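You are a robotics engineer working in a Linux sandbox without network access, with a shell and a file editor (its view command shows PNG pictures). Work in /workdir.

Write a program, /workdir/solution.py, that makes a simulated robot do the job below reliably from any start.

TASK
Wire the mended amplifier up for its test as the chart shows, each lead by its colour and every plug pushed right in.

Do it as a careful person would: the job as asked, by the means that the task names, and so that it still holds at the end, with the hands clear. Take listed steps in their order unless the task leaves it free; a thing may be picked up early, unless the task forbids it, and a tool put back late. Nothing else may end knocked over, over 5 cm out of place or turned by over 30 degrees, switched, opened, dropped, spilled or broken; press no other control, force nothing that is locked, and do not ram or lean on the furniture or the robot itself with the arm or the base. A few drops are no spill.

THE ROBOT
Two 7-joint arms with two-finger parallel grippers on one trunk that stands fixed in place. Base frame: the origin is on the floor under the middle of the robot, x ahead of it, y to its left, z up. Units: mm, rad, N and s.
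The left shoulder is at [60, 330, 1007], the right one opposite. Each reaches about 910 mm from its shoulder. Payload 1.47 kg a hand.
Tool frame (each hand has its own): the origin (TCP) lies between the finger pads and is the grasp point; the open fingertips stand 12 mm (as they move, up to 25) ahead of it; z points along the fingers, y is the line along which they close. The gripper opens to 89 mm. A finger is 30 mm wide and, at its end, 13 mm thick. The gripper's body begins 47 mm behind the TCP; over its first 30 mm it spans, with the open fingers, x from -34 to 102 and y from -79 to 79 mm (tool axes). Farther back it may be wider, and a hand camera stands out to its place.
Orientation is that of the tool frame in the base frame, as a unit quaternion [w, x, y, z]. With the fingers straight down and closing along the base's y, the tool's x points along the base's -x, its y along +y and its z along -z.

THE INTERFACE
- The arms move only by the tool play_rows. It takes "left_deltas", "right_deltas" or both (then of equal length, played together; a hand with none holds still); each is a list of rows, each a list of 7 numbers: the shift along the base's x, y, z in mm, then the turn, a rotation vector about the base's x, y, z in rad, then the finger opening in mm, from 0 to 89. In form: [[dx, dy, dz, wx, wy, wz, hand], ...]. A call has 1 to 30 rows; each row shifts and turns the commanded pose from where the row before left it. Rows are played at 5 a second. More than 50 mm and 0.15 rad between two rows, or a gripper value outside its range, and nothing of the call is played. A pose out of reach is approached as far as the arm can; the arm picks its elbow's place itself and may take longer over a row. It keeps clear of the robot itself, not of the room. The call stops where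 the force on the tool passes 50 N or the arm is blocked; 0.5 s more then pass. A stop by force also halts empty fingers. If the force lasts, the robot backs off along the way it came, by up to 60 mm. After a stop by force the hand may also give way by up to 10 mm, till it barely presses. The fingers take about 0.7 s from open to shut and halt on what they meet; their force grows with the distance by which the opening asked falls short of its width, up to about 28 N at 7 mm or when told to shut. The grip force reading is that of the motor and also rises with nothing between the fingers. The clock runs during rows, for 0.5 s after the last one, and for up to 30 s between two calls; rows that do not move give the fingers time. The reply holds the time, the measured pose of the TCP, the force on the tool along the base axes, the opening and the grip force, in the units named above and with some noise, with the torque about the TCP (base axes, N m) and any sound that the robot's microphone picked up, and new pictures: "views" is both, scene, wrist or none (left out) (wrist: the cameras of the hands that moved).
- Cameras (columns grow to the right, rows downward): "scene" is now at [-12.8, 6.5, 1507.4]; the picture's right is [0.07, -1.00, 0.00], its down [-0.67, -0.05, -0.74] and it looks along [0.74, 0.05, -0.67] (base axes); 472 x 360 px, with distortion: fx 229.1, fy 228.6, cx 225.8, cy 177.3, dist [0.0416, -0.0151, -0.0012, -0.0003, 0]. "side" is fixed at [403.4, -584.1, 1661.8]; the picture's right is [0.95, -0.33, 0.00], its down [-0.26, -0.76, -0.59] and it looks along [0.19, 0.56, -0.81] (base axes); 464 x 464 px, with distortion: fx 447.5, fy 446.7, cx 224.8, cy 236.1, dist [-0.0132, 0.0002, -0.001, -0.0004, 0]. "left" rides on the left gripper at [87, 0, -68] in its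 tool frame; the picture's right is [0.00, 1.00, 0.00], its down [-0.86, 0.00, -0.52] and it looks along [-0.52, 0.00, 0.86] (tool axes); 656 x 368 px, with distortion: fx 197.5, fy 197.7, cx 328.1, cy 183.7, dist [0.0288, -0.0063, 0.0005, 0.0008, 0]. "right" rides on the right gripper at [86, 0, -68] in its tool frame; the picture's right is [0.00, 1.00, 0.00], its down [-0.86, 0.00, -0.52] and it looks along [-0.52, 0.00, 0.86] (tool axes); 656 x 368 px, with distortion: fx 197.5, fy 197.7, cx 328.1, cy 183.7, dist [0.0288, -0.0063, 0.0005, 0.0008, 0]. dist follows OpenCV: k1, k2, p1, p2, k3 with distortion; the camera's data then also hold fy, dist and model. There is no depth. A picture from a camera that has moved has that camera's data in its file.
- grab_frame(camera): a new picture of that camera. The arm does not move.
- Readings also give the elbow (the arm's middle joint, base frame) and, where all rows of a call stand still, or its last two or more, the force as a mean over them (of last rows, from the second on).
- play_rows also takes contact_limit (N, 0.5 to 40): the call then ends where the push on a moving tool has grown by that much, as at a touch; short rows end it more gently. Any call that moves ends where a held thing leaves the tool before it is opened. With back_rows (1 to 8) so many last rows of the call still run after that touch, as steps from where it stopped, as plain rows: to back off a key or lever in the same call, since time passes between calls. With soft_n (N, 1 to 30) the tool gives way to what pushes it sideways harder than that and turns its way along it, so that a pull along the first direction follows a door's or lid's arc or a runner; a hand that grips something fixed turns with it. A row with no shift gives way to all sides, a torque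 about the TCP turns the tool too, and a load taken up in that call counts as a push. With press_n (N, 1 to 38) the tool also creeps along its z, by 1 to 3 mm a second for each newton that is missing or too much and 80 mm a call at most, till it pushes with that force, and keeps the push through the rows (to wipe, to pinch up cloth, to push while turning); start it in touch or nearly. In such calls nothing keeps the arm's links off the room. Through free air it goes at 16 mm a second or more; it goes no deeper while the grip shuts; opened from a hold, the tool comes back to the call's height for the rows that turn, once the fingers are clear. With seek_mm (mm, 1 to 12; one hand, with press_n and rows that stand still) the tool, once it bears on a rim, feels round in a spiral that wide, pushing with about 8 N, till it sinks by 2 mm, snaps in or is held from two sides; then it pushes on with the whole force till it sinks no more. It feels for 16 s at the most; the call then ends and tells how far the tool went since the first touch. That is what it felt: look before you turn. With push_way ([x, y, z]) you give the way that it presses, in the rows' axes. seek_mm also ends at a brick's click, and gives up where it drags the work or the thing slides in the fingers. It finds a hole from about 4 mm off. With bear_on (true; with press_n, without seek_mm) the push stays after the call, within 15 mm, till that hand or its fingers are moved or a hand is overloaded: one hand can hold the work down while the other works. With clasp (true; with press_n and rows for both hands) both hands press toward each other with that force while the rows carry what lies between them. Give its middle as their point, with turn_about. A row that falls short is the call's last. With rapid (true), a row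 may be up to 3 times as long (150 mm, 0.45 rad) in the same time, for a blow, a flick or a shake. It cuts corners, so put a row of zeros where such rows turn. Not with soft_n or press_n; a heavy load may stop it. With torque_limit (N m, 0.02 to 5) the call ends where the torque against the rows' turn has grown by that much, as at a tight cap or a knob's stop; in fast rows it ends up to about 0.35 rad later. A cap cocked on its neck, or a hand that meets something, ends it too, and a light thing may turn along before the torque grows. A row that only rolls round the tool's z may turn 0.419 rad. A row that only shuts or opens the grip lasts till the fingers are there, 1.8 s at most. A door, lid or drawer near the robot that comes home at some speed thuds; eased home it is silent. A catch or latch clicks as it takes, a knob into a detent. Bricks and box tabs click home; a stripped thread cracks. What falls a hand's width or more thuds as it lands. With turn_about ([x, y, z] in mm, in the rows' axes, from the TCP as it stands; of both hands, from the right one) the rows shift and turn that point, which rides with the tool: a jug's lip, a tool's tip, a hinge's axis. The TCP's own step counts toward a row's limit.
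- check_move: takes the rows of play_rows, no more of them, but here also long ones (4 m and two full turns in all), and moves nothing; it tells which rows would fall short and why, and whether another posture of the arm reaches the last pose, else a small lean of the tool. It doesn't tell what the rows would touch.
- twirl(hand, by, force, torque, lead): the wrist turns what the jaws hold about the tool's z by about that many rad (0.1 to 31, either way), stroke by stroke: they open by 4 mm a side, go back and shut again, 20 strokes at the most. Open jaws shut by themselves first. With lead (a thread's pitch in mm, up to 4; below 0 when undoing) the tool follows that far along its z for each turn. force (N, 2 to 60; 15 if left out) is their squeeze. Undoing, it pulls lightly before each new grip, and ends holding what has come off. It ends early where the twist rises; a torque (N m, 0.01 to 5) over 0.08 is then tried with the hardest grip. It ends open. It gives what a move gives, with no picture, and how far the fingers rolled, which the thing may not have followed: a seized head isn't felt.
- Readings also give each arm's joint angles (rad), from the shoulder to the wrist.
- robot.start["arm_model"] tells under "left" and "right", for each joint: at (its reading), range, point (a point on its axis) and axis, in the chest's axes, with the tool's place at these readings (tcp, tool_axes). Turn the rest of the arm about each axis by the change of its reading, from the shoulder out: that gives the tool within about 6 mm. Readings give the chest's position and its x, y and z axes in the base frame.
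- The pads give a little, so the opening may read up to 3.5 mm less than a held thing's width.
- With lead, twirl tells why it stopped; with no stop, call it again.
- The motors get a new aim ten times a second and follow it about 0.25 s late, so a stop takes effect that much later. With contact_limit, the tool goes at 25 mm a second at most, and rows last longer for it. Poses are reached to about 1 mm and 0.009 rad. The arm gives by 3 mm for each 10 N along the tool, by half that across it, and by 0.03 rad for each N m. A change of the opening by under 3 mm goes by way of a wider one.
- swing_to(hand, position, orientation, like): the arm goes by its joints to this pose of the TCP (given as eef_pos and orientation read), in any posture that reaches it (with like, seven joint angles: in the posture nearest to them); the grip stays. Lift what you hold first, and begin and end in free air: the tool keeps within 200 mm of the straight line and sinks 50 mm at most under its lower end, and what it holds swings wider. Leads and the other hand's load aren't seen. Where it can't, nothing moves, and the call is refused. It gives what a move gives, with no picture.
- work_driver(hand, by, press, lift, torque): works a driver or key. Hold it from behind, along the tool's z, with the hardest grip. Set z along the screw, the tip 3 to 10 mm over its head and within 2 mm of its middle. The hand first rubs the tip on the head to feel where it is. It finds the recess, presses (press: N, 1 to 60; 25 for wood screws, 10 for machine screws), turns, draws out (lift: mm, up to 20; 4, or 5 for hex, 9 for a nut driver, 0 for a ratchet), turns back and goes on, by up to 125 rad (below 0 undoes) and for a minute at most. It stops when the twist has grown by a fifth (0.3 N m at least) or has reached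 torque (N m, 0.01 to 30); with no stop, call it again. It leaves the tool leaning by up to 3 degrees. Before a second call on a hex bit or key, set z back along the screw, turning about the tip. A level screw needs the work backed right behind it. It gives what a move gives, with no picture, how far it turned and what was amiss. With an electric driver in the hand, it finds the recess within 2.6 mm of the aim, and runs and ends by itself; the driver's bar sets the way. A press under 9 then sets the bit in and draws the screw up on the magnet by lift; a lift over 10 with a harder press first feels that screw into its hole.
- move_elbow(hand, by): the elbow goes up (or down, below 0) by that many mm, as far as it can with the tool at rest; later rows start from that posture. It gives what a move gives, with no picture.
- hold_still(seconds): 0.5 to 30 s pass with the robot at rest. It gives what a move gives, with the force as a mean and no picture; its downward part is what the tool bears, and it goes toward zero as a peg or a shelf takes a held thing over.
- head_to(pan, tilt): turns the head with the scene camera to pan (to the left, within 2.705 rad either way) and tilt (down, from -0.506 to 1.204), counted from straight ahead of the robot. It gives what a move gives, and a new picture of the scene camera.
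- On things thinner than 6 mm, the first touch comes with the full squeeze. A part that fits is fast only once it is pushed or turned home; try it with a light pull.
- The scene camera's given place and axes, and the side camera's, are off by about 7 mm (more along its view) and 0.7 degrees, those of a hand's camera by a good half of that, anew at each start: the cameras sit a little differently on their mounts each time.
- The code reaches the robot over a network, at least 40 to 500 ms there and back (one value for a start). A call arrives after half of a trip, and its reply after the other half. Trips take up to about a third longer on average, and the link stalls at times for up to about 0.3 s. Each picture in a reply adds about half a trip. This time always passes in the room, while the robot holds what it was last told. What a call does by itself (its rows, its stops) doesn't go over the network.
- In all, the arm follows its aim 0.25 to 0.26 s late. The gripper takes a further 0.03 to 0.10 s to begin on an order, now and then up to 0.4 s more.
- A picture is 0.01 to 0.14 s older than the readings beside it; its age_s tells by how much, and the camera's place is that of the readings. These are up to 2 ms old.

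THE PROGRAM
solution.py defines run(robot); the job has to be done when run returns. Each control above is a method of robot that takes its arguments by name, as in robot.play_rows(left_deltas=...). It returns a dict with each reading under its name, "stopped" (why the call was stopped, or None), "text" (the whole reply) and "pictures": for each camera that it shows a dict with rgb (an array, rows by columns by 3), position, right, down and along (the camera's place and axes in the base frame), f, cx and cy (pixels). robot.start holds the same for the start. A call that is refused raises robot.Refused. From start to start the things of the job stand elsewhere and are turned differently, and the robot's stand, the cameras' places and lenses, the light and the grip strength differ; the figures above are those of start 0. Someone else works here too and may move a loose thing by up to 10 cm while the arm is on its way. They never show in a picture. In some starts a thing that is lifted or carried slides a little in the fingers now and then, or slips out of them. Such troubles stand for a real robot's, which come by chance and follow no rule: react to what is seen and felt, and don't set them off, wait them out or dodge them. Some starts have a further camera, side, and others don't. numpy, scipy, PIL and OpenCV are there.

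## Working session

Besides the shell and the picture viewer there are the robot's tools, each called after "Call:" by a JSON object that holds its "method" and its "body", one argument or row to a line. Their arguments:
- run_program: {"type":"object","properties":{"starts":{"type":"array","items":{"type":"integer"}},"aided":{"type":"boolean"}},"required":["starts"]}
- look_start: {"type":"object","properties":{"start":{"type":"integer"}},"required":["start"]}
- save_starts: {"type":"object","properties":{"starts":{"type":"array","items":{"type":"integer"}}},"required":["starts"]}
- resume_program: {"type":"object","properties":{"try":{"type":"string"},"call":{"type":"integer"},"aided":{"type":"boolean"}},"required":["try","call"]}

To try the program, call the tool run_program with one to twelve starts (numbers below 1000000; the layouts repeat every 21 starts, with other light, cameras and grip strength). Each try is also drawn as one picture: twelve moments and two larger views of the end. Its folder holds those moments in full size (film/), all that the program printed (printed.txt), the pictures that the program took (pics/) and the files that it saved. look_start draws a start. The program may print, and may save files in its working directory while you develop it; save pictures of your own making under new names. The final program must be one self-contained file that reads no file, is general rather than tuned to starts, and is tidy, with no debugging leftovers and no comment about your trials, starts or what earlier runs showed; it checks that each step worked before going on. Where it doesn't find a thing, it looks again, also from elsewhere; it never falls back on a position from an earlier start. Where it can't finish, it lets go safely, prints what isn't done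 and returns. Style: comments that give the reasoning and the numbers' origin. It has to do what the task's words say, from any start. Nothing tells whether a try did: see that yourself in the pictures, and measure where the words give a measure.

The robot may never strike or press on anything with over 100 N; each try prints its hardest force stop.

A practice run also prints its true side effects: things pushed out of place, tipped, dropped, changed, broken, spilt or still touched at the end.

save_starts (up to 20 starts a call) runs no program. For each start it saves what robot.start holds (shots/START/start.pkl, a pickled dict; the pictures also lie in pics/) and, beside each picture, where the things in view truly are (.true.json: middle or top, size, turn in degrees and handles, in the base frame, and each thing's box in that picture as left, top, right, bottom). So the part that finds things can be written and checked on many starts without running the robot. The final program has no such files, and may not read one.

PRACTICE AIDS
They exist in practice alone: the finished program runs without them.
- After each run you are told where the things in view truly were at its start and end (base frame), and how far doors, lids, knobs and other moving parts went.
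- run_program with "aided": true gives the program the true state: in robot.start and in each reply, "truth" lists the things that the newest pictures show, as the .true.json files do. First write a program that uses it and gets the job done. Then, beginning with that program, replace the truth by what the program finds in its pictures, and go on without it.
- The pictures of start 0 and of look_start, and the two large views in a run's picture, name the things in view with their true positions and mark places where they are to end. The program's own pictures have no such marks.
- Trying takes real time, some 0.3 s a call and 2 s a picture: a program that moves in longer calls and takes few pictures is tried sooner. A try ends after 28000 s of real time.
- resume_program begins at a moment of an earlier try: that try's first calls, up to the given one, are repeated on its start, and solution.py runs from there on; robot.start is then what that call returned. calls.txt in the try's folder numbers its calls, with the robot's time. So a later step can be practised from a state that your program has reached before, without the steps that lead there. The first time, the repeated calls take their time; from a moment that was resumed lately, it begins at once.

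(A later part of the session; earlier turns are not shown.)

```bash
cd /workdir && wc -l src/*.py solution.py && cat src/f_wire.py
```

```text
   166 src/a_base.py
   137 src/b_bench.py
    63 src/c_chart.py
   160 src/c_leads.py
   134 src/d_arm.py
    41 src/dbg.py
   124 src/e_job.py
   746 src/f_wire.py
    16 src/t_red.py
    17 src/t_res.py
    34 src/t_res2.py
    13 src/t_res3.py
  1571 solution.py
  3222 total


# ---------------------------------------------------------------- handling a lead

# A plug is taken across its body and stood up by tipping the hand. The fingers lean 8 degrees
# toward the pin, so that the hand later slopes down to the socket and clears the cases.
GRIP_ANGLE = 8.0
GRIP_BACK = 20.0  # The pads' middle behind the shoulder: their edge stays 5 mm off the case.
# Styles of grip, as (lean toward the pin, pads' middle behind the shoulder). Only the square one
# serves at a socket. The others get at a plug that lies far off or by a case, to move it; in
# each the pads' low corner still takes 8 mm or more of the 27 mm body below its axis.
SQUARE = (GRIP_ANGLE, GRIP_BACK)
ODD_STYLES = ((0, 20), (0, 10), (-12, 20), (-12, 10), (-12, 2), (-24, 20), (-24, 14), (-32, 14),
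              (12, 8), (24, 10), (32, 12))
FINGER_TIP = 25.0  # Ahead of the TCP when the fingers are nearly shut.
NARROW = 22.0  # Opening round a lying plug: 5 mm to spare on either side.
SLIM = 18.0  # Opening at a socket: the fingers then pass between neighbours 30 mm away.
ON_PLUG = (9.5, 13.2)  # The opening read on one 11 mm plug. A cable gives 3 mm, both over 14.
HANG = 400.0  # A lead hangs 370 mm down from the hand.
STRIP = -105.0  # The middle of the free strip between the cases and the bench's front edge.


class Grip:
    """A way for an arm to take a lying plug, with the hand facing along it or, flipped, against it."""

    def __init__(self, arm, plug, style, flipped=False):
        self.arm, self.plug, self.style = arm, plug, style
        toward = max(style[0] - plug.dip, 0) if style == SQUARE else style[0]
        self.yaw, self.lean = (plug.yaw + 180, -toward) if flipped else (plug.yaw, toward)
        self.pads = plug.shoulder - style[1] * plug.axis
        self.corner = 15 * abs(np.sin(np.radians(toward)))  # How far a pad's low corner is under its middle.

    def place(self, top):
        """The TCP's place when the fingertips are down on the bench, or well past a raised plug."""
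        fingers = tool_axes(self.yaw, self.lean)[:, 2]
        depth = (self.pads[2] - top - self.corner) / -fingers[2]
        return self.pads + (min(depth, 2 * PLUG_RADIUS) - FINGER_TIP) * fingers


class Hold:
    """How a plug lies in the fingers: its shoulder in the hand's frame, and the angle by which
    its pin points out of the plane of the fingertips."""

    def __init__(self, shoulder, angle):
        self.shoulder, self.angle = shoulder, angle
        self.axis = vec(-np.cos(np.radians(angle)), 0, np.sin(np.radians(angle)))

    @classmethod
    def squarely(cls, angle, depth):
        """The usual hold, with the fingertips `depth` mm past the plug's axis."""
        rise = np.radians(angle)
        return cls(vec(-GRIP_BACK * np.cos(rise), 0, FINGER_TIP - depth + GRIP_BACK * np.sin(rise)), angle)


STANDING = Hold.squarely(12.0, 7.0)


def hand_points(place, yaw, lean):
    """Points all over the hand, with its fingers nearly shut."""
    boxes = [np.stack(np.meshgrid(*np.linspace(low, high, 5).T), -1) for low, high in gripper_boxes(NARROW)]
    return place + np.reshape(boxes, (-1, 3)) @ tool_axes(yaw, lean).T


def others(colour):
    return [other for other in COLOURS if other != colour]


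class Handler(Lookout):
    """Finds, takes, carries and lays down the leads."""

    def __init__(self, robot):
        super().__init__(robot)
        self.filled = {}  # The colour of the plug in each socket.
        self.tried = []  # The grips on the lead at hand since its last plug went in.
        self.landings = []  # Where in the strip its free end has been laid down so far.
        self.troubles = {}  # What last went wrong with each lead.
        self.hold = STANDING

    def plugged(self, colour):
        """A socket in which this lead is plugged, or None."""
        return next((name for name in self.filled if self.filled[name] == colour), None)

    def room(self, place, yaw, lean):
        """The gap between the hand and the nearest case or standing plug."""
        local = self.bench.local(hand_points(place, yaw, lean))
        boxes = [((CASE_FRONT, right, -10), (CASE_BACK, left, height)) for left, right, height in CASES.values()]
        boxes += [(LAYOUT[name] - (6, 6, 0), LAYOUT[name] + (6, 6, 40)) for name in self.filled]
        return min(np.linalg.norm(np.maximum(np.maximum(np.array(low) - local, local - high), 0), axis=-1).min()
                   for low, high in boxes)

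    def grip_cost(self, grip):
        """How awkward a grip is. The unit is a mm^2 of other leads under the fingers or on the
        plug, of which a crossing cable gives 50. Scant reach or room, a doubtful plug and
        earlier tries at the same place add to that."""
        plug, pose = grip.plug, (grip.place(self.bench.top), grip.yaw, grip.lean)
        spare, room = grip.arm.spare(*pose), self.room(*pose)
        if spare < 6 or room < 2:
            return np.inf
        clutter = self.clutter(others(plug.colour), plug.middle, plug.yaw, 24, 12)
        clutter += sum(self.clutter(COLOURS, grip.pads + aside * heading(plug.yaw + 90), plug.yaw, 20, 7)
                       for aside in (19, -19))
        repeats = sum(600 if old.style == grip.style else 200
                      for old in self.tried if norm(old.plug.middle - plug.middle) < 20)
        return clutter + max(0, 50 - spare) + 3 * max(0, 15 - room) + 300 * max(0, 0.9 - plug.score) + repeats

    # ---- taking a plug up

    def find(self, colour):
        """The loose plugs of a lead: it is sought where it was last seen, then along the bench."""
        last = self.last_seen[colour]
        stations = [self.bench.place((back, left, 0)) for back, left in
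                    ((-90, 0), (-90, 200), (-90, -200), (0, 420), (0, -420))]
        doubtful = []
        for place in [last] + sorted(stations, key=lambda station: norm(station - last)):
            plugs = self.look_at(place).plugs(colour, 0.65)
            print(colour, "look", self.bench.local(place)[:2], plugs)  # DEBUG
            if plugs and plugs[0].score > 0.8:
                self.last_seen[colour] = plugs[0].middle
                return [plug for plug in plugs if plug.score > 0.75]
            doubtful += plugs
        return distinct(doubtful)

    def measure(self, grip):
        """Measure a plug from close by. Two pictures from either side of it give its height
        and dip too, for a springy cable often props up its end."""
        arm, plug = self.use(grip.arm.hand), grip.plug

        def hover(aside, yaw, lean):
            # The plug is kept 14 degrees off the fingers' direction; they hide what lies beyond 38.
            camera = vec(*plug.middle[:2], self.bench.top + 185) + aside * heading(plug.yaw + 90)
            camera -= 180 * np.tan(np.radians(lean + 14)) * heading(yaw)
            return camera - tool_axes(yaw, lean) @ CAMERA, yaw, lean

        ways = [(grip.yaw, lean) for lean in (0, -12, 12, -25)] + [(arm.easy_yaw(plug.middle), -25)]
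        way = max(ways, key=lambda way: min(20, *(arm.spare(*hover(aside, *way)) for aside in (45, -45))))
        arm.grip, looks = NARROW, []
        self.travel(arm, *hover(45, *way))
        looks.append(Look(arm.picture(), self.bench))
        if not arm.go(hover(-45, *way), rest=2):
            raise Trouble("the arm did not get to its place")
        looks.append(Look(arm.picture(), self.bench))
        # From afar, a plug that is partly covered may have been seen the wrong way round.
        guesses = [Plug(plug.colour, plug.middle + UP * lift, plug.yaw + turned, dip)
                   for turned in (0, 180) for lift, dip in ((0, 0), (4, 14), (9, 28))]
        seen = max((guess.fitted(looks) for guess in guesses), key=lambda fit: fit.score)
        print("   measured", seen, "low", round(seen.lowest() - self.bench.top, 1))  # DEBUG
        if seen.score < 0.6 or norm(seen.middle - plug.middle) > 20:
            raise Trouble("the plug is not where it was seen")
        if seen.lowest() - self.bench.top < 2:  # It lies on the bench; a dip within the fit's error is none.
            seen = Plug(seen.colour, seen.middle, seen.yaw, seen.dip * (abs(seen.dip) > 3.5), seen.score)
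            seen = Plug(seen.colour, seen.middle - UP * (seen.lowest() - self.bench.top), seen.yaw, seen.dip, seen.score)
        return seen

    def reach_down(self, grip):
        """Set the fingertips on the bench; slowly at the end, for a plug may lie under one."""
        arm, place = grip.arm, grip.place(self.bench.top)
        turn_first = [(vec(*place[:2], arm.position[2]), grip.yaw, None)] * bool(abs(wrap(grip.yaw - arm.yaw)) > 30)
        if not arm.go(*turn_first, (place + 45 * UP, grip.yaw, grip.lean), (place + 18 * UP, None, None), step=20, rest=2):
            raise Trouble("the hand did not get down to the bench")
        arm.shift(place - 1.5 * UP - arm.pose[0], step=1.8, contact_limit=3)

    def take(self, grip):
        """Grip a lying plug and note how it sits in the fingers."""
        arm, plug = grip.arm, grip.plug
        self.reach_down(grip)
        position, axes = arm.pose
        # Fingers that stop short stand on another lead. A shallow grip will still do to move the plug.
        past_axis = plug.middle[2] - (position + FINGER_TIP * axes[:, 2])[2] + grip.corner
        width = arm.set_grip(0.0) if past_axis > (3 if grip.style == SQUARE else 0.5) else NARROW
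        position, axes = arm.pose
        pin = axes.T @ plug.axis
        self.hold = Hold(axes.T @ (plug.shoulder - position) * (1, 0, 1), np.degrees(np.arctan2(pin[2], -pin[0])))
        print(f"   take: past {past_axis:.1f} width {width} shoulder {self.hold.shoulder} angle {self.hold.angle:.1f}")  # DEBUG
        if not ON_PLUG[0] < width < ON_PLUG[1]:
            self.let_go(arm)
            raise Trouble("the fingers did not close on one plug")

    def let_go(self, arm):
        arm.set_grip(NARROW)
        arm.shift(70 * UP, step=20)

    def carry(self, arm, *stops, step=25.0, roughly=False, **options):
        """Move with a plug in the hand. Going roughly, it may fall short where reach is scant."""
        arrived = arm.go(*stops, step=step, **options) or roughly and not arm.reply["stopped"]
        if not arrived or arm.read("grip_width") < ON_PLUG[0]:
            print("   carry:", arm.reply["stopped"], arm.read("grip_width"))  # DEBUG
            raise Trouble("the plug was not carried to its place")

    # ---- moving a lead to a better place

    def resting_places(self, arm, colour, anchor, lean, height):
        """Bare places for the held plug, from which the arm can take it squarely: for each its
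        cost, the hand's place at this height above it, and the hand's yaw."""
        bench, flipped = self.bench, abs(self.hold.angle) > 90
        for back, left in itertools.product((-130, -110, -80, -40, 10), range(-480, 481, 30)):
            middle = bench.place((back, left, PLUG_RADIUS))
            if not 90 < norm((middle - anchor)[:2]) < 230:
                continue
            # The cable trails behind, and turns the plug to point away from where it came.
            plug = Plug(colour, middle, bearing(middle - anchor), score=1.0)
            yaw = plug.yaw + 180 * flipped
            over = vec(*(plug.shoulder - tool_axes(yaw, lean) @ self.hold.shoulder)[:2], height)
            spare = min(arm.spare(over, *way) for way in np.linspace((arm.yaw, arm.lean), (arm.wound(over, yaw), lean), 6))
            if self.room(vec(*over[:2], bench.top + FINGER_TIP), yaw, lean) > 2:
                grips = Grip(arm, plug, SQUARE), Grip(arm, plug, (-lean if flipped else lean, GRIP_BACK), flipped)
                yield (sum(min(self.grip_cost(grip), 1000) for grip in grips) + 5 * max(0, 30 - spare)
                       + self.clutter(COLOURS, middle, plug.yaw, 60, 45) / 4 + norm(middle - arm.position) / 5), over, yaw

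    def put_down(self, arm, colour):
        """Lay the held plug down. The lead may be caught on the way, so the hand stops at a light pull."""
        bench, socket = self.bench, self.plugged(colour)
        anchor = bench.socket(socket) if socket else arm.position + arm.axes @ self.hold.shoulder
        lean = wrap(self.hold.angle + 180 * (abs(self.hold.angle) > 90))
        height = max(arm.position[2], bench.top + (130 if socket or arm.lean < -45 else 90))
        best = min(self.resting_places(arm, colour, anchor, lean, height), key=lambda place: place[0], default=None)
        if best and arm.go((vec(*arm.position[:2], height), None, None), step=5, contact_limit=6):
            _, over, yaw = best
            print("   put down", round(best[0]), bench.local(over), round(yaw))  # DEBUG
            drawn_out = vec(*anchor[:2], height) + 290 * heading(bearing(over - anchor))
            if socket and arm.spare(drawn_out, arm.yaw, arm.lean) > 10:  # Nearly its full length: that undoes a kink.
                arm.go((drawn_out, None, None), step=5, contact_limit=4)
                print("   drawn out", bench.local(arm.position), arm.read("force"))  # DEBUG
            if arm.go((over, None, None), step=5, contact_limit=6):
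                arm.go((over, yaw, lean))
        arm.go((vec(*arm.position[:2], bench.top + 20), None, max(arm.lean, -30)), step=4, contact_limit=4)
        self.last_seen[colour] = arm.position + arm.axes @ self.hold.shoulder
        self.let_go(arm)

    def withdraw(self, colour):
        """Lay down what a hand may still hold, and park it."""
        for hand in list(self.busy):
            arm = self.arms[hand]
            if arm.grip == 0 and arm.read("grip_width") > 1.5:
                self.put_down(arm, colour)
            self.park(arm)

    def cable_grips(self, colour):
        """Ways to take a lead by a straight piece of its cable, best a little behind a plug."""
        points = self.litter[colour]
        for point in points[self.bench.local(points)[:, 0] > -155][::12]:
            near = points[np.linalg.norm(points - point, axis=1) < 16]
            spreads, ways = np.linalg.eigh(np.cov(near.T)) if len(near) > 20 else ((0, 1, 1), None)
            if spreads[1] < 0.05 * spreads[2]:
                astray = abs(norm(point - self.last_seen[colour]) - 65)
                for arm, turned, lean in itertools.product(self.arms.values(), (0, 180), (0, -15)):
                    grip = Grip(arm, Plug(colour, near.mean(0), bearing(ways[:, 2]) + turned, score=1.0), (lean, GRIP_BACK))
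                    yield self.grip_cost(grip) - 4 * lean + 2 * astray, grip

    def tug(self, grip):
        """Pull a lead into the open by its cable."""
        arm, piece = self.use(grip.arm.hand), grip.plug
        self.tried.append(grip)
        arm.grip = NARROW
< truncated lines 269-454 >
...y would be pressed onto the socket."""
        before = -50 - LAYOUT[name][0]
        self.carry(arm, self.over(name, before, 0, 45))
        if LAYOUT[name][0] > 0:  # At a rear socket a low wrist would come down on the bench's edge.
            arm.raise_wrist()
        self.carry(arm, self.over(name, before, 0, 8))
        self.carry(arm, self.over(name, -12, 0, 8), step=10)

    def gauge(self, arm, name):
        """Touch the case with the pin, to learn just how far the plug sticks out of the fingers."""
        if arm.go(self.over(name, -12, 0, -10), step=1.3, contact_limit=3):
            raise Trouble("the pin did not meet the case")
        print(f"   gauge {self.tip(arm, name)[2]:.1f} F {np.array(arm.read('force'))}")  # DEBUG
        self.hold = Hold(self.hold.shoulder + self.tip(arm, name)[2] * self.hold.axis, self.hold.angle)

    def plough(self, arm, name, side):
        """Push cables that lie on a socket off it with the pin's tip: backward, and with a side
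        given also that way, in front of the neighbouring plugs."""
        if side:
            strokes = (-12, 0, 7), (-18, -12 * side, 7), (-18, -12 * side, 1.5), (-18, 35 * side, 1.5), (-12, 0, 1.5)
            if not arm.go(*(self.over(name, *stroke) for stroke in strokes), step=5, contact_limit=8):
                print("   sweep stopped", self.tip(arm, name), arm.read("force"))  # DEBUG
                self.carry(arm, (arm.position + 5 * UP, None, None), self.over(name, -12, 0, 7), step=5)
        arm.go(self.over(name, -12, 0, 1.5), self.over(name, 22 if side else 13, 0, 1.5), step=5, contact_limit=8)
        if arm.reply["stopped"]: print("   plough stopped", self.tip(arm, name), arm.read("force"))  # DEBUG
        self.carry(arm, self.over(name, 0, 0, 3), step=6, rest=2)

    def enter(self, arm, name):
        """Put the pin into a socket; if it meets the rim, feel round for the hole."""
        off = self.tip(arm, name)
        arm.shift(-off * (1, 1, 0), rest=1)
        arm.shift((-10 - off[2]) * UP, step=1.5, contact_limit=5)
        print(f"   entry: off {off} left {self.proud(arm, name):.1f} F {np.array(arm.read('force'))}")  # DEBUG
        if self.proud(arm, name) > ENTERED:
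            arm.play(arm.still(2), press_n=12, seek_mm=6, push_way=[0, 0, -1])
            arm.aim_here()
            print("   seek:", self.tip(arm, name) + 15 * UP, arm.snapped)  # DEBUG
        return self.proud(arm, name) <= ENTERED

    def push(self, arm, name):
        """Push the plug down. Its spring takes up to 15 N; beyond 20 N it slides in the fingers.
        Under load the arm gives askew, which would jam the pin, so each step also yields to
        what pushes the hand sideways."""
        step = -UP * np.clip(self.proud(arm, name) + 7, 7, 12)
        trace = []  # DEBUG
        for _ in range(6):
            if not arm.shift(step, step=3.0, rest=2):
                break
            force = np.array(arm.read("force"))
            trace.append(f"{force} {self.proud(arm, name):.1f}{'*' * arm.snapped}")  # DEBUG
            wanted = 16.0 if arm.snapped and self.proud(arm, name) < HOME / 2 else 20.0
            if force[2] > wanted - 2.5 and norm(force[:2]) < 0.5 * force[2]:
                break
            step = np.clip(vec(0.2, 0.15, 0.7) * (force - wanted * UP), -7, 4)  # The arm's give, mm per N.
        arm.go((arm.pose[0], None, None), rest=2)
        print(f"   push: snap {arm.snapped} proud {self.proud(arm, name):.1f} F {arm.read('force')[2]} w {arm.read('grip_width')}", *trace)  # DEBUG

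    def take_standing(self, arm, name, proud):
        """Take a fresh, square hold of a plug that stands in a socket."""
        seat, yaw, lean = self.socket_pose(STANDING, name)
        arm.set_grip(SLIM)
        arm.go((seat + (proud + 1) * UP, yaw, lean), step=10, rest=2)
        width = arm.set_grip(0.0)
        if width <= ON_PLUG[0]:
            self.filled.pop(name, None)
        if not ON_PLUG[0] < width < ON_PLUG[1]:
            self.back_away(arm)
            raise Trouble("the fingers did not close on a plug in the socket")
        self.hold = STANDING

    def back_away(self, arm):
        """Let go of a standing plug and leave to the front, under the loops of cable."""
        forward = -heading(self.bench.yaw)
        arm.set_grip(SLIM)
        arm.shift(8 * UP + 45 * forward, step=12)
        arm.shift(30 * UP + 110 * forward, step=25)

    def insert(self, arm, name, other_end):
        """Plug in what the hand holds. A plug is home when its spring is heard to snap and its
        shoulder is down on the case. What stops it short is a cable under the shoulder."""
        self.approach(arm, name)
        toward = 1 if self.bench.local(other_end)[1] > LAYOUT[name][1] else -1
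        for side in (0, toward, -toward, toward):
            self.gauge(arm, name)
            self.plough(arm, name, side)
            arm.snapped = False
            entered = self.enter(arm, name)
            if entered:
                self.push(arm, name)
                if arm.snapped and self.proud(arm, name) < HOME:
                    return self.back_away(arm)
                # It may also have slid or turned in the fingers. Let go, the socket holds it upright.
                self.take_standing(arm, name, max(self.proud(arm, name), 2.0))
            self.pull_out(arm, name)
            if not entered and side:
                break
        raise Trouble("the plug did not go in")

    def pull_out(self, arm, name):
        self.filled.pop(name, None)
        popped = arm.popped  # This pop is meant, and no sign of harm to another plug.
        self.carry(arm, (arm.position + (12 - self.tip(arm, name)[2]) * UP, None, None), step=3)
        arm.popped = popped
        self.carry(arm, self.over(name, -12, 0, 10), step=6)

    def take_plugged(self, name):
        """Go to a plug that was left in a socket and take hold of it."""
        arm = self.use(min(HANDS, key=lambda hand: self.socket_cost(self.arms[hand], name)))
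        seat, yaw, lean = self.socket_pose(STANDING, name)
        forward, arm.grip = -heading(self.bench.yaw), SLIM
        self.travel(arm, seat + 40 * UP + 150 * forward, yaw, lean)
        arm.go((seat + 8 * UP + (45 + LAYOUT[name][0]) * forward, None, None), step=20)
        if LAYOUT[name][0] > 0:
            arm.raise_wrist()
        self.take_standing(arm, name, 0.0)
        return arm

    def unplug(self, name):
        """Pull a plug out again and lay it down; first one that bars the way to it."""
        name = self.barring(name) or name
        print("   unplug", name)  # DEBUG
        colour = self.filled[name]
        try:
            arm = self.take_plugged(name)
            self.pull_out(arm, name)
        finally:
            self.withdraw(colour)


# ---------------------------------------------------------------- the job

DETOUR = 400  # The cost of moving a plug to a better place before it is plugged in.


class Job(Plugger):
    """Decides what is done next."""

    def free_sockets(self, colour):
        """The sockets that a lead still lacks: a rear one first, else the one nearer the middle."""
        return sorted((name for name in self.chart[colour] if name not in self.filled),
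                      key=lambda name: (-LAYOUT[name][0], abs(LAYOUT[name][1])))

    def choose(self, plugs, arms, free):
        """The best grip on one of these plugs, with its cost. A square grip leads on to the
        first of the free sockets; the odd ones only move the plug."""
        options = []
        for plug, arm in itertools.product(plugs, arms):
            onward = self.socket_cost(arm, free[0])
            if len(free) == 2:
                onward += self.trail_spot(arm, plug.colour, *free)[0] / 5
            options.append((onward, Grip(arm, plug, SQUARE)))
            options += [(DETOUR + abs(style[0]) + GRIP_BACK - style[1], Grip(arm, plug, style, flipped))
                        for style in ODD_STYLES for flipped in (False, True)]
        return min(((cost + self.grip_cost(grip), grip) for cost, grip in options),
                   key=lambda option: option[0], default=(np.inf, None))

    def plug_in(self, arm, colour):
        """Bring the held plug to its socket and push it home."""
        free, plugged = self.free_sockets(colour), self.plugged(colour)
        self.forget(colour, arm.position, np.inf)
        if plugged:
            self.throw_back(arm, plugged, free[0])
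        else:
            self.trail(arm, colour, *free)
        self.insert(arm, free[0], self.bench.socket(plugged) if plugged else self.last_seen[colour])
        self.filled[free[0]] = colour
        self.tried.clear()
        print("   DONE", free[0])  # DEBUG

    def rearrange(self, colour, rival):
        """Move a lead whose plugs are hard to take: they may lie too close to another lead or to
        a case, or out of sight. Returns False if taking a plug, at the cost `rival`, is still best.
        With one end in, the surest way is to pull that out and let the other come down anew."""
        socket = self.plugged(colour)
        anew = DETOUR + 150 * len(self.landings) if socket and not self.barring(socket) else np.inf
        tugging, grip = min(self.cable_grips(colour), key=lambda option: option[0], default=(np.inf, None))
        tugging += DETOUR + 100 * len(self.tried) + 200 * bool(socket)
        print("   rearrange", round(rival, 0), "tug", round(tugging, 0), "anew", anew)  # DEBUG
        if anew < min(tugging, rival):
            arm = self.take_plugged(socket)
            self.pull_out(arm, socket)
            if rival == np.inf:  # A plug that hangs over the bench's edge is drawn up from beyond that edge.
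                self.carry(arm, (self.bench.place((-200, LAYOUT[socket][1], 150)), None, -45), step=15, roughly=True)
            if len(self.landings) > 1:
                self.straighten(arm, colour)
            self.plug_in(arm, colour)
        elif socket and min(tugging, rival) > 1300:
            self.unplug(socket)
        elif tugging < rival:
            self.tug(grip)
        elif rival == np.inf:
            raise Lost("no part of it can be taken")
        else:
            return False
        return True

    def advance(self, colour):
        """One step with a lead: plug one end in, or at least put it where that can be done."""
        plugs = self.find(colour)
        free = self.free_sockets(colour)
        cost, grip = self.choose(plugs, self.arms.values(), free)
        if cost > DETOUR + 100 and self.rearrange(colour, cost):
            return
        if grip.style == SQUARE and self.barring(free[0]):
            return self.unplug(self.barring(free[0]))
        arm = grip.arm
        print(f"   {arm.hand} takes {grip.plug} cost {cost:.0f} style {grip.style} yaw {wrap(grip.yaw):.0f}")  # DEBUG
        try:
            cost, grip = self.choose([self.measure(grip)], [arm], free)
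        finally:
            self.tried.append(grip)
        print(f"   now cost {cost:.0f} style {grip.style} yaw {wrap(grip.yaw):.0f}")  # DEBUG
        if cost == np.inf:
            raise Trouble("there is no room to take the plug")
        self.take(grip)
        if grip.style != SQUARE:
            self.forget(colour, grip.plug.middle, 45)
            return self.put_down(arm, colour)
        if len(free) == 2 and self.coiled(colour):
            self.straighten(arm, colour)
        self.plug_in(arm, colour)

    def wire(self, colour):
        """Plug both ends of a lead in. That takes two steps if all goes well."""
        self.tried.clear()
        self.landings.clear()
        for _ in range(20):
            if not self.free_sockets(colour):
                return
            try:
                self.advance(colour)
            except Trouble as trouble:
                print(f"TROUBLE {colour} lead: {trouble}")  # DEBUG
                self.troubles[colour] = str(trouble)
                if isinstance(trouble, Lost):
                    return
            finally:
                self.withdraw(colour)

    def order(self):
        """Leads with a rear socket come first, as plugs in front would bar the hand's way to it;
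        among equals, those that lie in the strip, which the others need."""
        def rank(colour):
            return (-max(LAYOUT[name][0] for name in self.chart[colour]),
                    abs(self.bench.local(self.last_seen[colour])[1]))
        return sorted(COLOURS, key=rank)

    def check(self):
        """Look whether all plugs are still in. A socket that shows bare is tried by hand; if a
        plug was heard to pop out and none shows bare, they all are, until it snaps back."""
        views = [self.look_at(self.bench.place((-50, left, 0))).view for left in (150, -120)]
        bare = [name for name in self.filled
                if any(find_socket(view, name, self.bench.socket(name), 2, rings_only=True) is not None for view in views)]
        popped = any(arm.popped for arm in self.arms.values())
        print("check: bare", bare, "popped", popped)  # DEBUG
        for arm in self.arms.values():
            arm.popped = False
        for name in bare or popped * list(self.filled):
            colour = self.filled[name]
            if self.barring(name):
                if bare:
                    del self.filled[name]
                continue
            try:
                arm = self.take_plugged(name)
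                arm.snapped = False
                self.push(arm, name)
                self.back_away(arm)
                if arm.snapped and not bare:
                    return
            except Trouble as trouble:
                print(f"TROUBLE {name}: {trouble}")  # DEBUG
                self.troubles[colour] = str(trouble)
                if bare:
                    self.filled.pop(name, None)
            finally:
                self.withdraw(colour)

    def missing(self):
        return [(colour, name) for colour in COLOURS for name in self.chart[colour] if name not in self.filled]


def run(robot):
    robot = Spy(robot)  # DEBUG
    job = Job(robot)
    try:
        job.survey()
        robot.keep(job)  # DEBUG
        for _ in range(3):  # A lead that holds out may be easier to take once the others are out of the way.
            for colour in job.order():
                job.wire(colour)
            job.check()
            if not job.missing():
                break
    except Trouble as trouble:
        print(f"Stopped: {trouble}.")
    except Exception:  # DEBUG
        import traceback; print('CRASH', traceback.format_exc())  # DEBUG
    for hand in list(job.busy):
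        job.park(job.arms[hand])
    if not job.chart:
        print("Not done: no lead is plugged in.")
        return
    for colour, name in job.missing():
        print(f"Not done: the {colour} lead is not in {name} ({job.troubles.get(colour, 'it was not got to')}).")
    if not job.missing():
        print("All seven leads are plugged in as the chart shows.")
    robot.save()  # DEBUG
```

```bash
cd /workdir && sed -n 205,460p src/f_wire.py
```

```text
                grips = Grip(arm, plug, SQUARE), Grip(arm, plug, (-lean if flipped else lean, GRIP_BACK), flipped)
                yield (sum(min(self.grip_cost(grip), 1000) for grip in grips) + 5 * max(0, 30 - spare)
                       + self.clutter(COLOURS, middle, plug.yaw, 60, 45) / 4 + norm(middle - arm.position) / 5), over, yaw

    def put_down(self, arm, colour):
        """Lay the held plug down. The lead may be caught on the way, so the hand stops at a light pull."""
        bench, socket = self.bench, self.plugged(colour)
        anchor = bench.socket(socket) if socket else arm.position + arm.axes @ self.hold.shoulder
        lean = wrap(self.hold.angle + 180 * (abs(self.hold.angle) > 90))
        height = max(arm.position[2], bench.top + (130 if socket or arm.lean < -45 else 90))
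        best = min(self.resting_places(arm, colour, anchor, lean, height), key=lambda place: place[0], default=None)
        if best and arm.go((vec(*arm.position[:2], height), None, None), step=5, contact_limit=6):
            _, over, yaw = best
            print("   put down", round(best[0]), bench.local(over), round(yaw))  # DEBUG
            drawn_out = vec(*anchor[:2], height) + 290 * heading(bearing(over - anchor))
            if socket and arm.spare(drawn_out, arm.yaw, arm.lean) > 10:  # Nearly its full length: that undoes a kink.
                arm.go((drawn_out, None, None), step=5, contact_limit=4)
                print("   drawn out", bench.local(arm.position), arm.read("force"))  # DEBUG
            if arm.go((over, None, None), step=5, contact_limit=6):
                arm.go((over, yaw, lean))
        arm.go((vec(*arm.position[:2], bench.top + 20), None, max(arm.lean, -30)), step=4, contact_limit=4)
        self.last_seen[colour] = arm.position + arm.axes @ self.hold.shoulder
        self.let_go(arm)

    def withdraw(self, colour):
        """Lay down what a hand may still hold, and park it."""
        for hand in list(self.busy):
            arm = self.arms[hand]
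            if arm.grip == 0 and arm.read("grip_width") > 1.5:
                self.put_down(arm, colour)
            self.park(arm)

    def cable_grips(self, colour):
        """Ways to take a lead by a straight piece of its cable, best a little behind a plug."""
        points = self.litter[colour]
        for point in points[self.bench.local(points)[:, 0] > -155][::12]:
            near = points[np.linalg.norm(points - point, axis=1) < 16]
            spreads, ways = np.linalg.eigh(np.cov(near.T)) if len(near) > 20 else ((0, 1, 1), None)
            if spreads[1] < 0.05 * spreads[2]:
                astray = abs(norm(point - self.last_seen[colour]) - 65)
                for arm, turned, lean in itertools.product(self.arms.values(), (0, 180), (0, -15)):
                    grip = Grip(arm, Plug(colour, near.mean(0), bearing(ways[:, 2]) + turned, score=1.0), (lean, GRIP_BACK))
                    yield self.grip_cost(grip) - 4 * lean + 2 * astray, grip

    def tug(self, grip):
        """Pull a lead into the open by its cable."""
        arm, piece = self.use(grip.arm.hand), grip.plug
        self.tried.append(grip)
        arm.grip = NARROW
        self.travel(arm, grip.place(self.bench.top) + 90 * UP, grip.yaw, grip.lean)
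        self.reach_down(grip)
        if not 1.5 < arm.set_grip(0.0) < ON_PLUG[1]:
            self.let_go(arm)
            raise Trouble("the fingers did not close on the cable")
        # This counts as a hold of the plug that hangs on the cable, ahead of the fingers or behind.
        to_plug = self.last_seen[piece.colour] - piece.middle
        way = 1 if to_plug @ piece.axis > 0 else -1
        self.hold = Hold(vec(-way * min(norm(to_plug) + 15, 110), 0, FINGER_TIP), grip.lean + 90 * (1 - way))
        self.forget(piece.colour, piece.middle, 150)
        self.put_down(arm, piece.colour)

    # ---- bringing a plug to its socket

    def trail_spot(self, arm, colour, first, second):
        """Where in the strip the lead's free plug is to come down, and at what cost: bare, and to
        one side of the first socket, so that it ends up along the strip with its cable behind it."""
        bench, options = self.bench, []
        for back, aside in itertools.product((-143, -135), (*range(-210, -100, 20), *range(110, 220, 20))):
            spot = vec(back, LAYOUT[first][1] + aside, 0)
            if arm.spare(bench.place(spot + (-45, 0, HANG)), bench.yaw + 180, -40) > 15:
                wrong_side = aside * (LAYOUT[second][1] - LAYOUT[first][1]) < 0
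                landing = bench.place(spot + (25, -np.sign(aside) * 20, 0))
                repeats = sum(70 if norm(old - spot) < 25 else 30 * (abs(old[1] - spot[1]) < 120) for old in self.landings)
                options.append((self.clutter(others(colour), landing, bench.yaw, 45, 65) + repeats
                                + abs(back + 143) + abs(abs(aside) - 170) + 60 * wrong_side, spot))
        return min(options, key=lambda option: option[0], default=(np.inf, None))

    def hoist(self, arm, above):
        """Lift the whole lead clear of the others, and let it hang over a point of the bench.
        One that has been in a socket may be caught in other leads, so it is lifted with care."""
        bench, here = self.bench, self.bench.local(arm.position)
        self.carry(arm, (arm.position + 30 * UP, None, None),
                   (bench.place((here[0] - 30 * (here[0] > -50), here[1], max(135, here[2]))), None, None),
                   (bench.place((min(here[0], -60), here[1], 260)), bench.yaw + 180, -15),
                   (bench.place((STRIP, here[1], HANG)), None, -40),
                   roughly=True, **{"contact_limit": 8} if self.landings else {})
        self.carry(arm, (bench.place((STRIP, above[1] + np.clip(here[1] - above[1], -80, 80), HANG)), None, None),
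                   (bench.place(above + HANG * UP), None, None), roughly=True)
        arm.play(arm.still(30))  # The hanging end swings by some 80 mm; that dies away within 6 s.

    def trail(self, arm, colour, first, second):
        """Bring a lead's first plug toward its socket, and lay its free end down on the way."""
        bench = self.bench
        spot = self.trail_spot(arm, colour, first, second)[1]
        side = np.sign(spot[1] - LAYOUT[first][1])
        print("   trail at", spot)  # DEBUG
        above = spot + (-45, 0, 0)  # The cable leaves the plug toward the back and hangs down behind it.
        self.hoist(arm, above)
        self.landings.append(spot)
        self.last_seen[colour] = bench.place(spot + (35, -side * 35, 0))
        self.carry(arm, (bench.place(above + (0, 0, HANG - 50)), None, None),
                   (bench.place(above + (0, -side * 90, 240)), None, None), roughly=True)
        # Going well past the socket draws the cable out. That swings its bow round to the side,
        # and keeps it from being pushed ahead of the plug and onto the socket.
        self.carry(arm, (bench.place((-160, LAYOUT[first][1] - side * 20, 150)), None, self.hold.angle - 90),
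                   (bench.place((-150, spot[1] - side * 220, 125)), None, None),
                   (bench.place((-150, spot[1] - side * 260, 125)), None, None), roughly=True)

    def coiled(self, colour):
        """Whether a loose lead lies within 105 mm of a plug; folded double it spans 150 mm or more."""
        spans = np.linalg.norm(self.litter[colour] - self.last_seen[colour], axis=1)
        print("   far share", round(np.sum((105 < spans) & (spans < 220)) / max(np.sum(spans < 220), 1), 2))  # DEBUG
        return np.sum((105 < spans) & (spans < 220)) < 0.1 * np.sum(spans < 220)

    def straighten(self, arm, colour):
        """Coils can make a lead too short to reach from its socket into the strip. So it is strung
        out along the strip, where the other hand takes the free plug and pulls the lead taut."""
        bench, side, hold = self.bench, SIDE[arm.hand], self.hold
        helper = next(other for other in self.arms.values() if other is not arm)

        def in_strip(left, height=0):
            return bench.place((STRIP - 10, left, height))

        start = min(range(-300, 301, 20), key=lambda left: abs(in_strip(left + 120 * side)[1]) / 4
                    + self.clutter(others(colour), in_strip(left + 70 * side), bench.yaw, 60, 130))
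        self.hoist(arm, vec(-165, start, 0))
        # A coiled lead spans only 140 mm, so the hand leans away to make room for the other one.
        self.carry(arm, (bench.place((-165, start, HANG - 50)), None, None),
                   (in_strip(start + 50 * side, 200), bench.yaw + 90 * side, -32),
                   (in_strip(start + 150 * side, 45), None, None),
                   (in_strip(start + 250 * side, 45), None, None), step=15, rest=2, roughly=True)
        self.busy.discard(arm.hand)
        try:
            plugs = self.look_at(in_strip(start + 50 * side), helper.hand).plugs(colour, 0.75)
            print("   straighten from", start, plugs, arm.position)  # DEBUG
            self.pull_taut(self.grip_beside(arm, helper, plugs), in_strip(start - 140 * side, 50))
            self.look_at(in_strip(start), helper.hand)  # DEBUG
        except Trouble as trouble:
            print("TROUBLE straighten:", trouble)  # DEBUG
            self.troubles[colour] = str(trouble)
        finally:
            self.withdraw(colour)
            self.busy.add(arm.hand)
            self.hold = hold

    def grip_beside(self, arm, helper, plugs):
        """The helper's grip on one of these plugs: well clear of the other hand, and then a deep one."""
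        taken, options = hand_points(arm.position, arm.yaw, arm.lean), []
        for way in itertools.product(plugs, ODD_STYLES, (False, True)):
            grip = Grip(helper, *way)
            gap = cdist(taken, hand_points(grip.place(self.bench.top), grip.yaw, grip.lean)).min()
            if gap > 25 and self.grip_cost(grip) < 200:
                options.append((min(gap, 55) + grip.style[1], grip))
        print("   beside", sorted((round(o[0]), o[1].style) for o in options)[-2:])  # DEBUG
        if not options:
            raise Trouble("there is no room for the second hand")
        return max(options, key=lambda option: option[0])[1]

    def pull_taut(self, grip, toward):
        """Take a plug and draw it away until its lead pulls back; coils give way at about 2 N."""
        arm = grip.arm
        arm.grip = NARROW
        self.travel(arm, grip.place(self.bench.top) + 90 * UP, grip.yaw, grip.lean)
        self.take(grip)
        back = heading(bearing(arm.position - toward))
        arm.go((arm.position + 25 * UP, None, None), (toward, None, None), step=3, contact_limit=4)
        print("   taut", arm.position, arm.read("force"), arm.reply["stopped"])  # DEBUG
        arm.shift(20 * back - 25 * UP, step=4, contact_limit=4)
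        self.let_go(arm)

    def throw_back(self, arm, first, second):
        """Bring a lead's second plug round from behind, so that the slack falls behind the sockets.
        The cable resists twisting, so the plug goes round on the side where it lay."""
        bench, here, goal = self.bench, self.bench.local(arm.position), LAYOUT[second]
        tie = LAYOUT[first] * (1, 1, 0)
        side = np.sign(here[1] - tie[1])
        yaw = bench.yaw + 180 + side * 45
        print("   throw back from", here, "side", side)  # DEBUG
        self.carry(arm, (bench.place((here[0] + 10, here[1] + 0.2 * (tie[1] - here[1]), 110)), None, None),
                   (bench.place((-50, tie[1] + side * 150, 200)), bench.yaw + 180, -20),
                   (bench.place((tie[0], tie[1] + side * 160, 220)), None, -30), roughly=True)
        for reach in range(200, 99, -10):  # 200 mm out and up take most of the cable's 320 mm.
            behind = bench.place(tie + reach * heading(side * 60) + 200 * UP)
            if arm.spare(behind, yaw, -30) > 10:
                break
        self.carry(arm, (behind, yaw, -30), (bench.place((tie[0] + 60, goal[1] + side * 70, 140)), None, None),
                   (bench.place((-40, goal[1], 130)), None, -45), roughly=True)


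# ---------------------------------------------------------------- at the sockets

ENTERED = 12.0  # A plug less proud than this has its 15 mm pin in the hole.
HOME = 0.65  # One that is right in is measured within 0.5 mm; its spring snaps at 1.5 mm.


def bars(front, rear):
    """Whether a plug in one socket keeps the hand, 90 mm wide at its fingers' links, from another."""
    return LAYOUT[front][0] < LAYOUT[rear][0] and abs(LAYOUT[front][1] - LAYOUT[rear][1]) < 45 + PLUG_RADIUS


class Plugger(Handler):
    """Puts plugs into sockets and takes them out."""

    def socket_pose(self, hold, name):
        """Place, yaw and lean of the hand when the plug that it holds is home in a socket."""
        yaw, lean = self.bench.yaw + 180, hold.angle - 90
        return self.bench.socket(name) - tool_axes(yaw, lean) @ hold.shoulder, yaw, lean

    def socket_cost(self, arm, name):
        """How awkward a socket is for an arm; it grows as the arm has to cross the robot's middle."""
        across = -SIDE[arm.hand] * self.bench.socket(name)[1]
        spare = arm.spare(*self.socket_pose(Hold.squarely(GRIP_ANGLE, 3), name))
        return np.inf if spare < 20 or across > 230 else across / 3 + max(0, across - 130)

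    def barring(self, name):
        """A socket whose plug is in the hand's way to this one, or None."""
        return next((other for other in self.filled if bars(other, name)), None)

    def tip(self, arm, name):
        """Where the tip of the held pin is, counted from a socket's mouth."""
        position, axes = arm.pose
        return position + axes @ (self.hold.shoulder + PIN_LENGTH * self.hold.axis) - self.bench.socket(name)

    def proud(self, arm, name):
        """How far the held plug's shoulder is above a socket's mouth."""
        return self.tip(arm, name)[2] + PIN_LENGTH

    def over(self, name, back, left, height):
        """The pose of the hand that puts the pin's tip so far from a socket's mouth."""
        seat, yaw, lean = self.socket_pose(self.hold, name)
        return seat + about_z(self.bench.yaw) @ (back, left, PIN_LENGTH + height), yaw, lean

    def approach(self, arm, name):
        """Bring the pin to a socket from the front, low down. Loops of cable are thus shoved
        back; from above they would be pressed onto the socket."""
        before = -50 - LAYOUT[name][0]
        self.carry(arm, self.over(name, before, 0, 45))
        if LAYOUT[name][0] > 0:  # At a rear socket a low wrist would come down on the bench's edge.
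            arm.raise_wrist()
        self.carry(arm, self.over(name, before, 0, 8))
        self.carry(arm, self.over(name, -12, 0, 8), step=10)

    def gauge(self, arm, name):
        """Touch the case with the pin, to learn just how far the plug sticks out of the fingers."""
        if arm.go(self.over(name, -12, 0, -10), step=1.3, contact_limit=3):
            raise Trouble("the pin did not meet the case")
        print(f"   gauge {self.tip(arm, name)[2]:.1f} F {np.array(arm.read('force'))}")  # DEBUG
        self.hold = Hold(self.hold.shoulder + self.tip(arm, name)[2] * self.hold.axis, self.hold.angle)

    def plough(self, arm, name, side):
        """Push cables that lie on a socket off it with the pin's tip: backward, and with a side
        given also that way, in front of the neighbouring plugs."""
        if side:
            strokes = (-12, 0, 7), (-18, -12 * side, 7), (-18, -12 * side, 1.5), (-18, 35 * side, 1.5), (-12, 0, 1.5)
            if not arm.go(*(self.over(name, *stroke) for stroke in strokes), step=5, contact_limit=8):
                print("   sweep stopped", self.tip(arm, name), arm.read("force"))  # DEBUG
```

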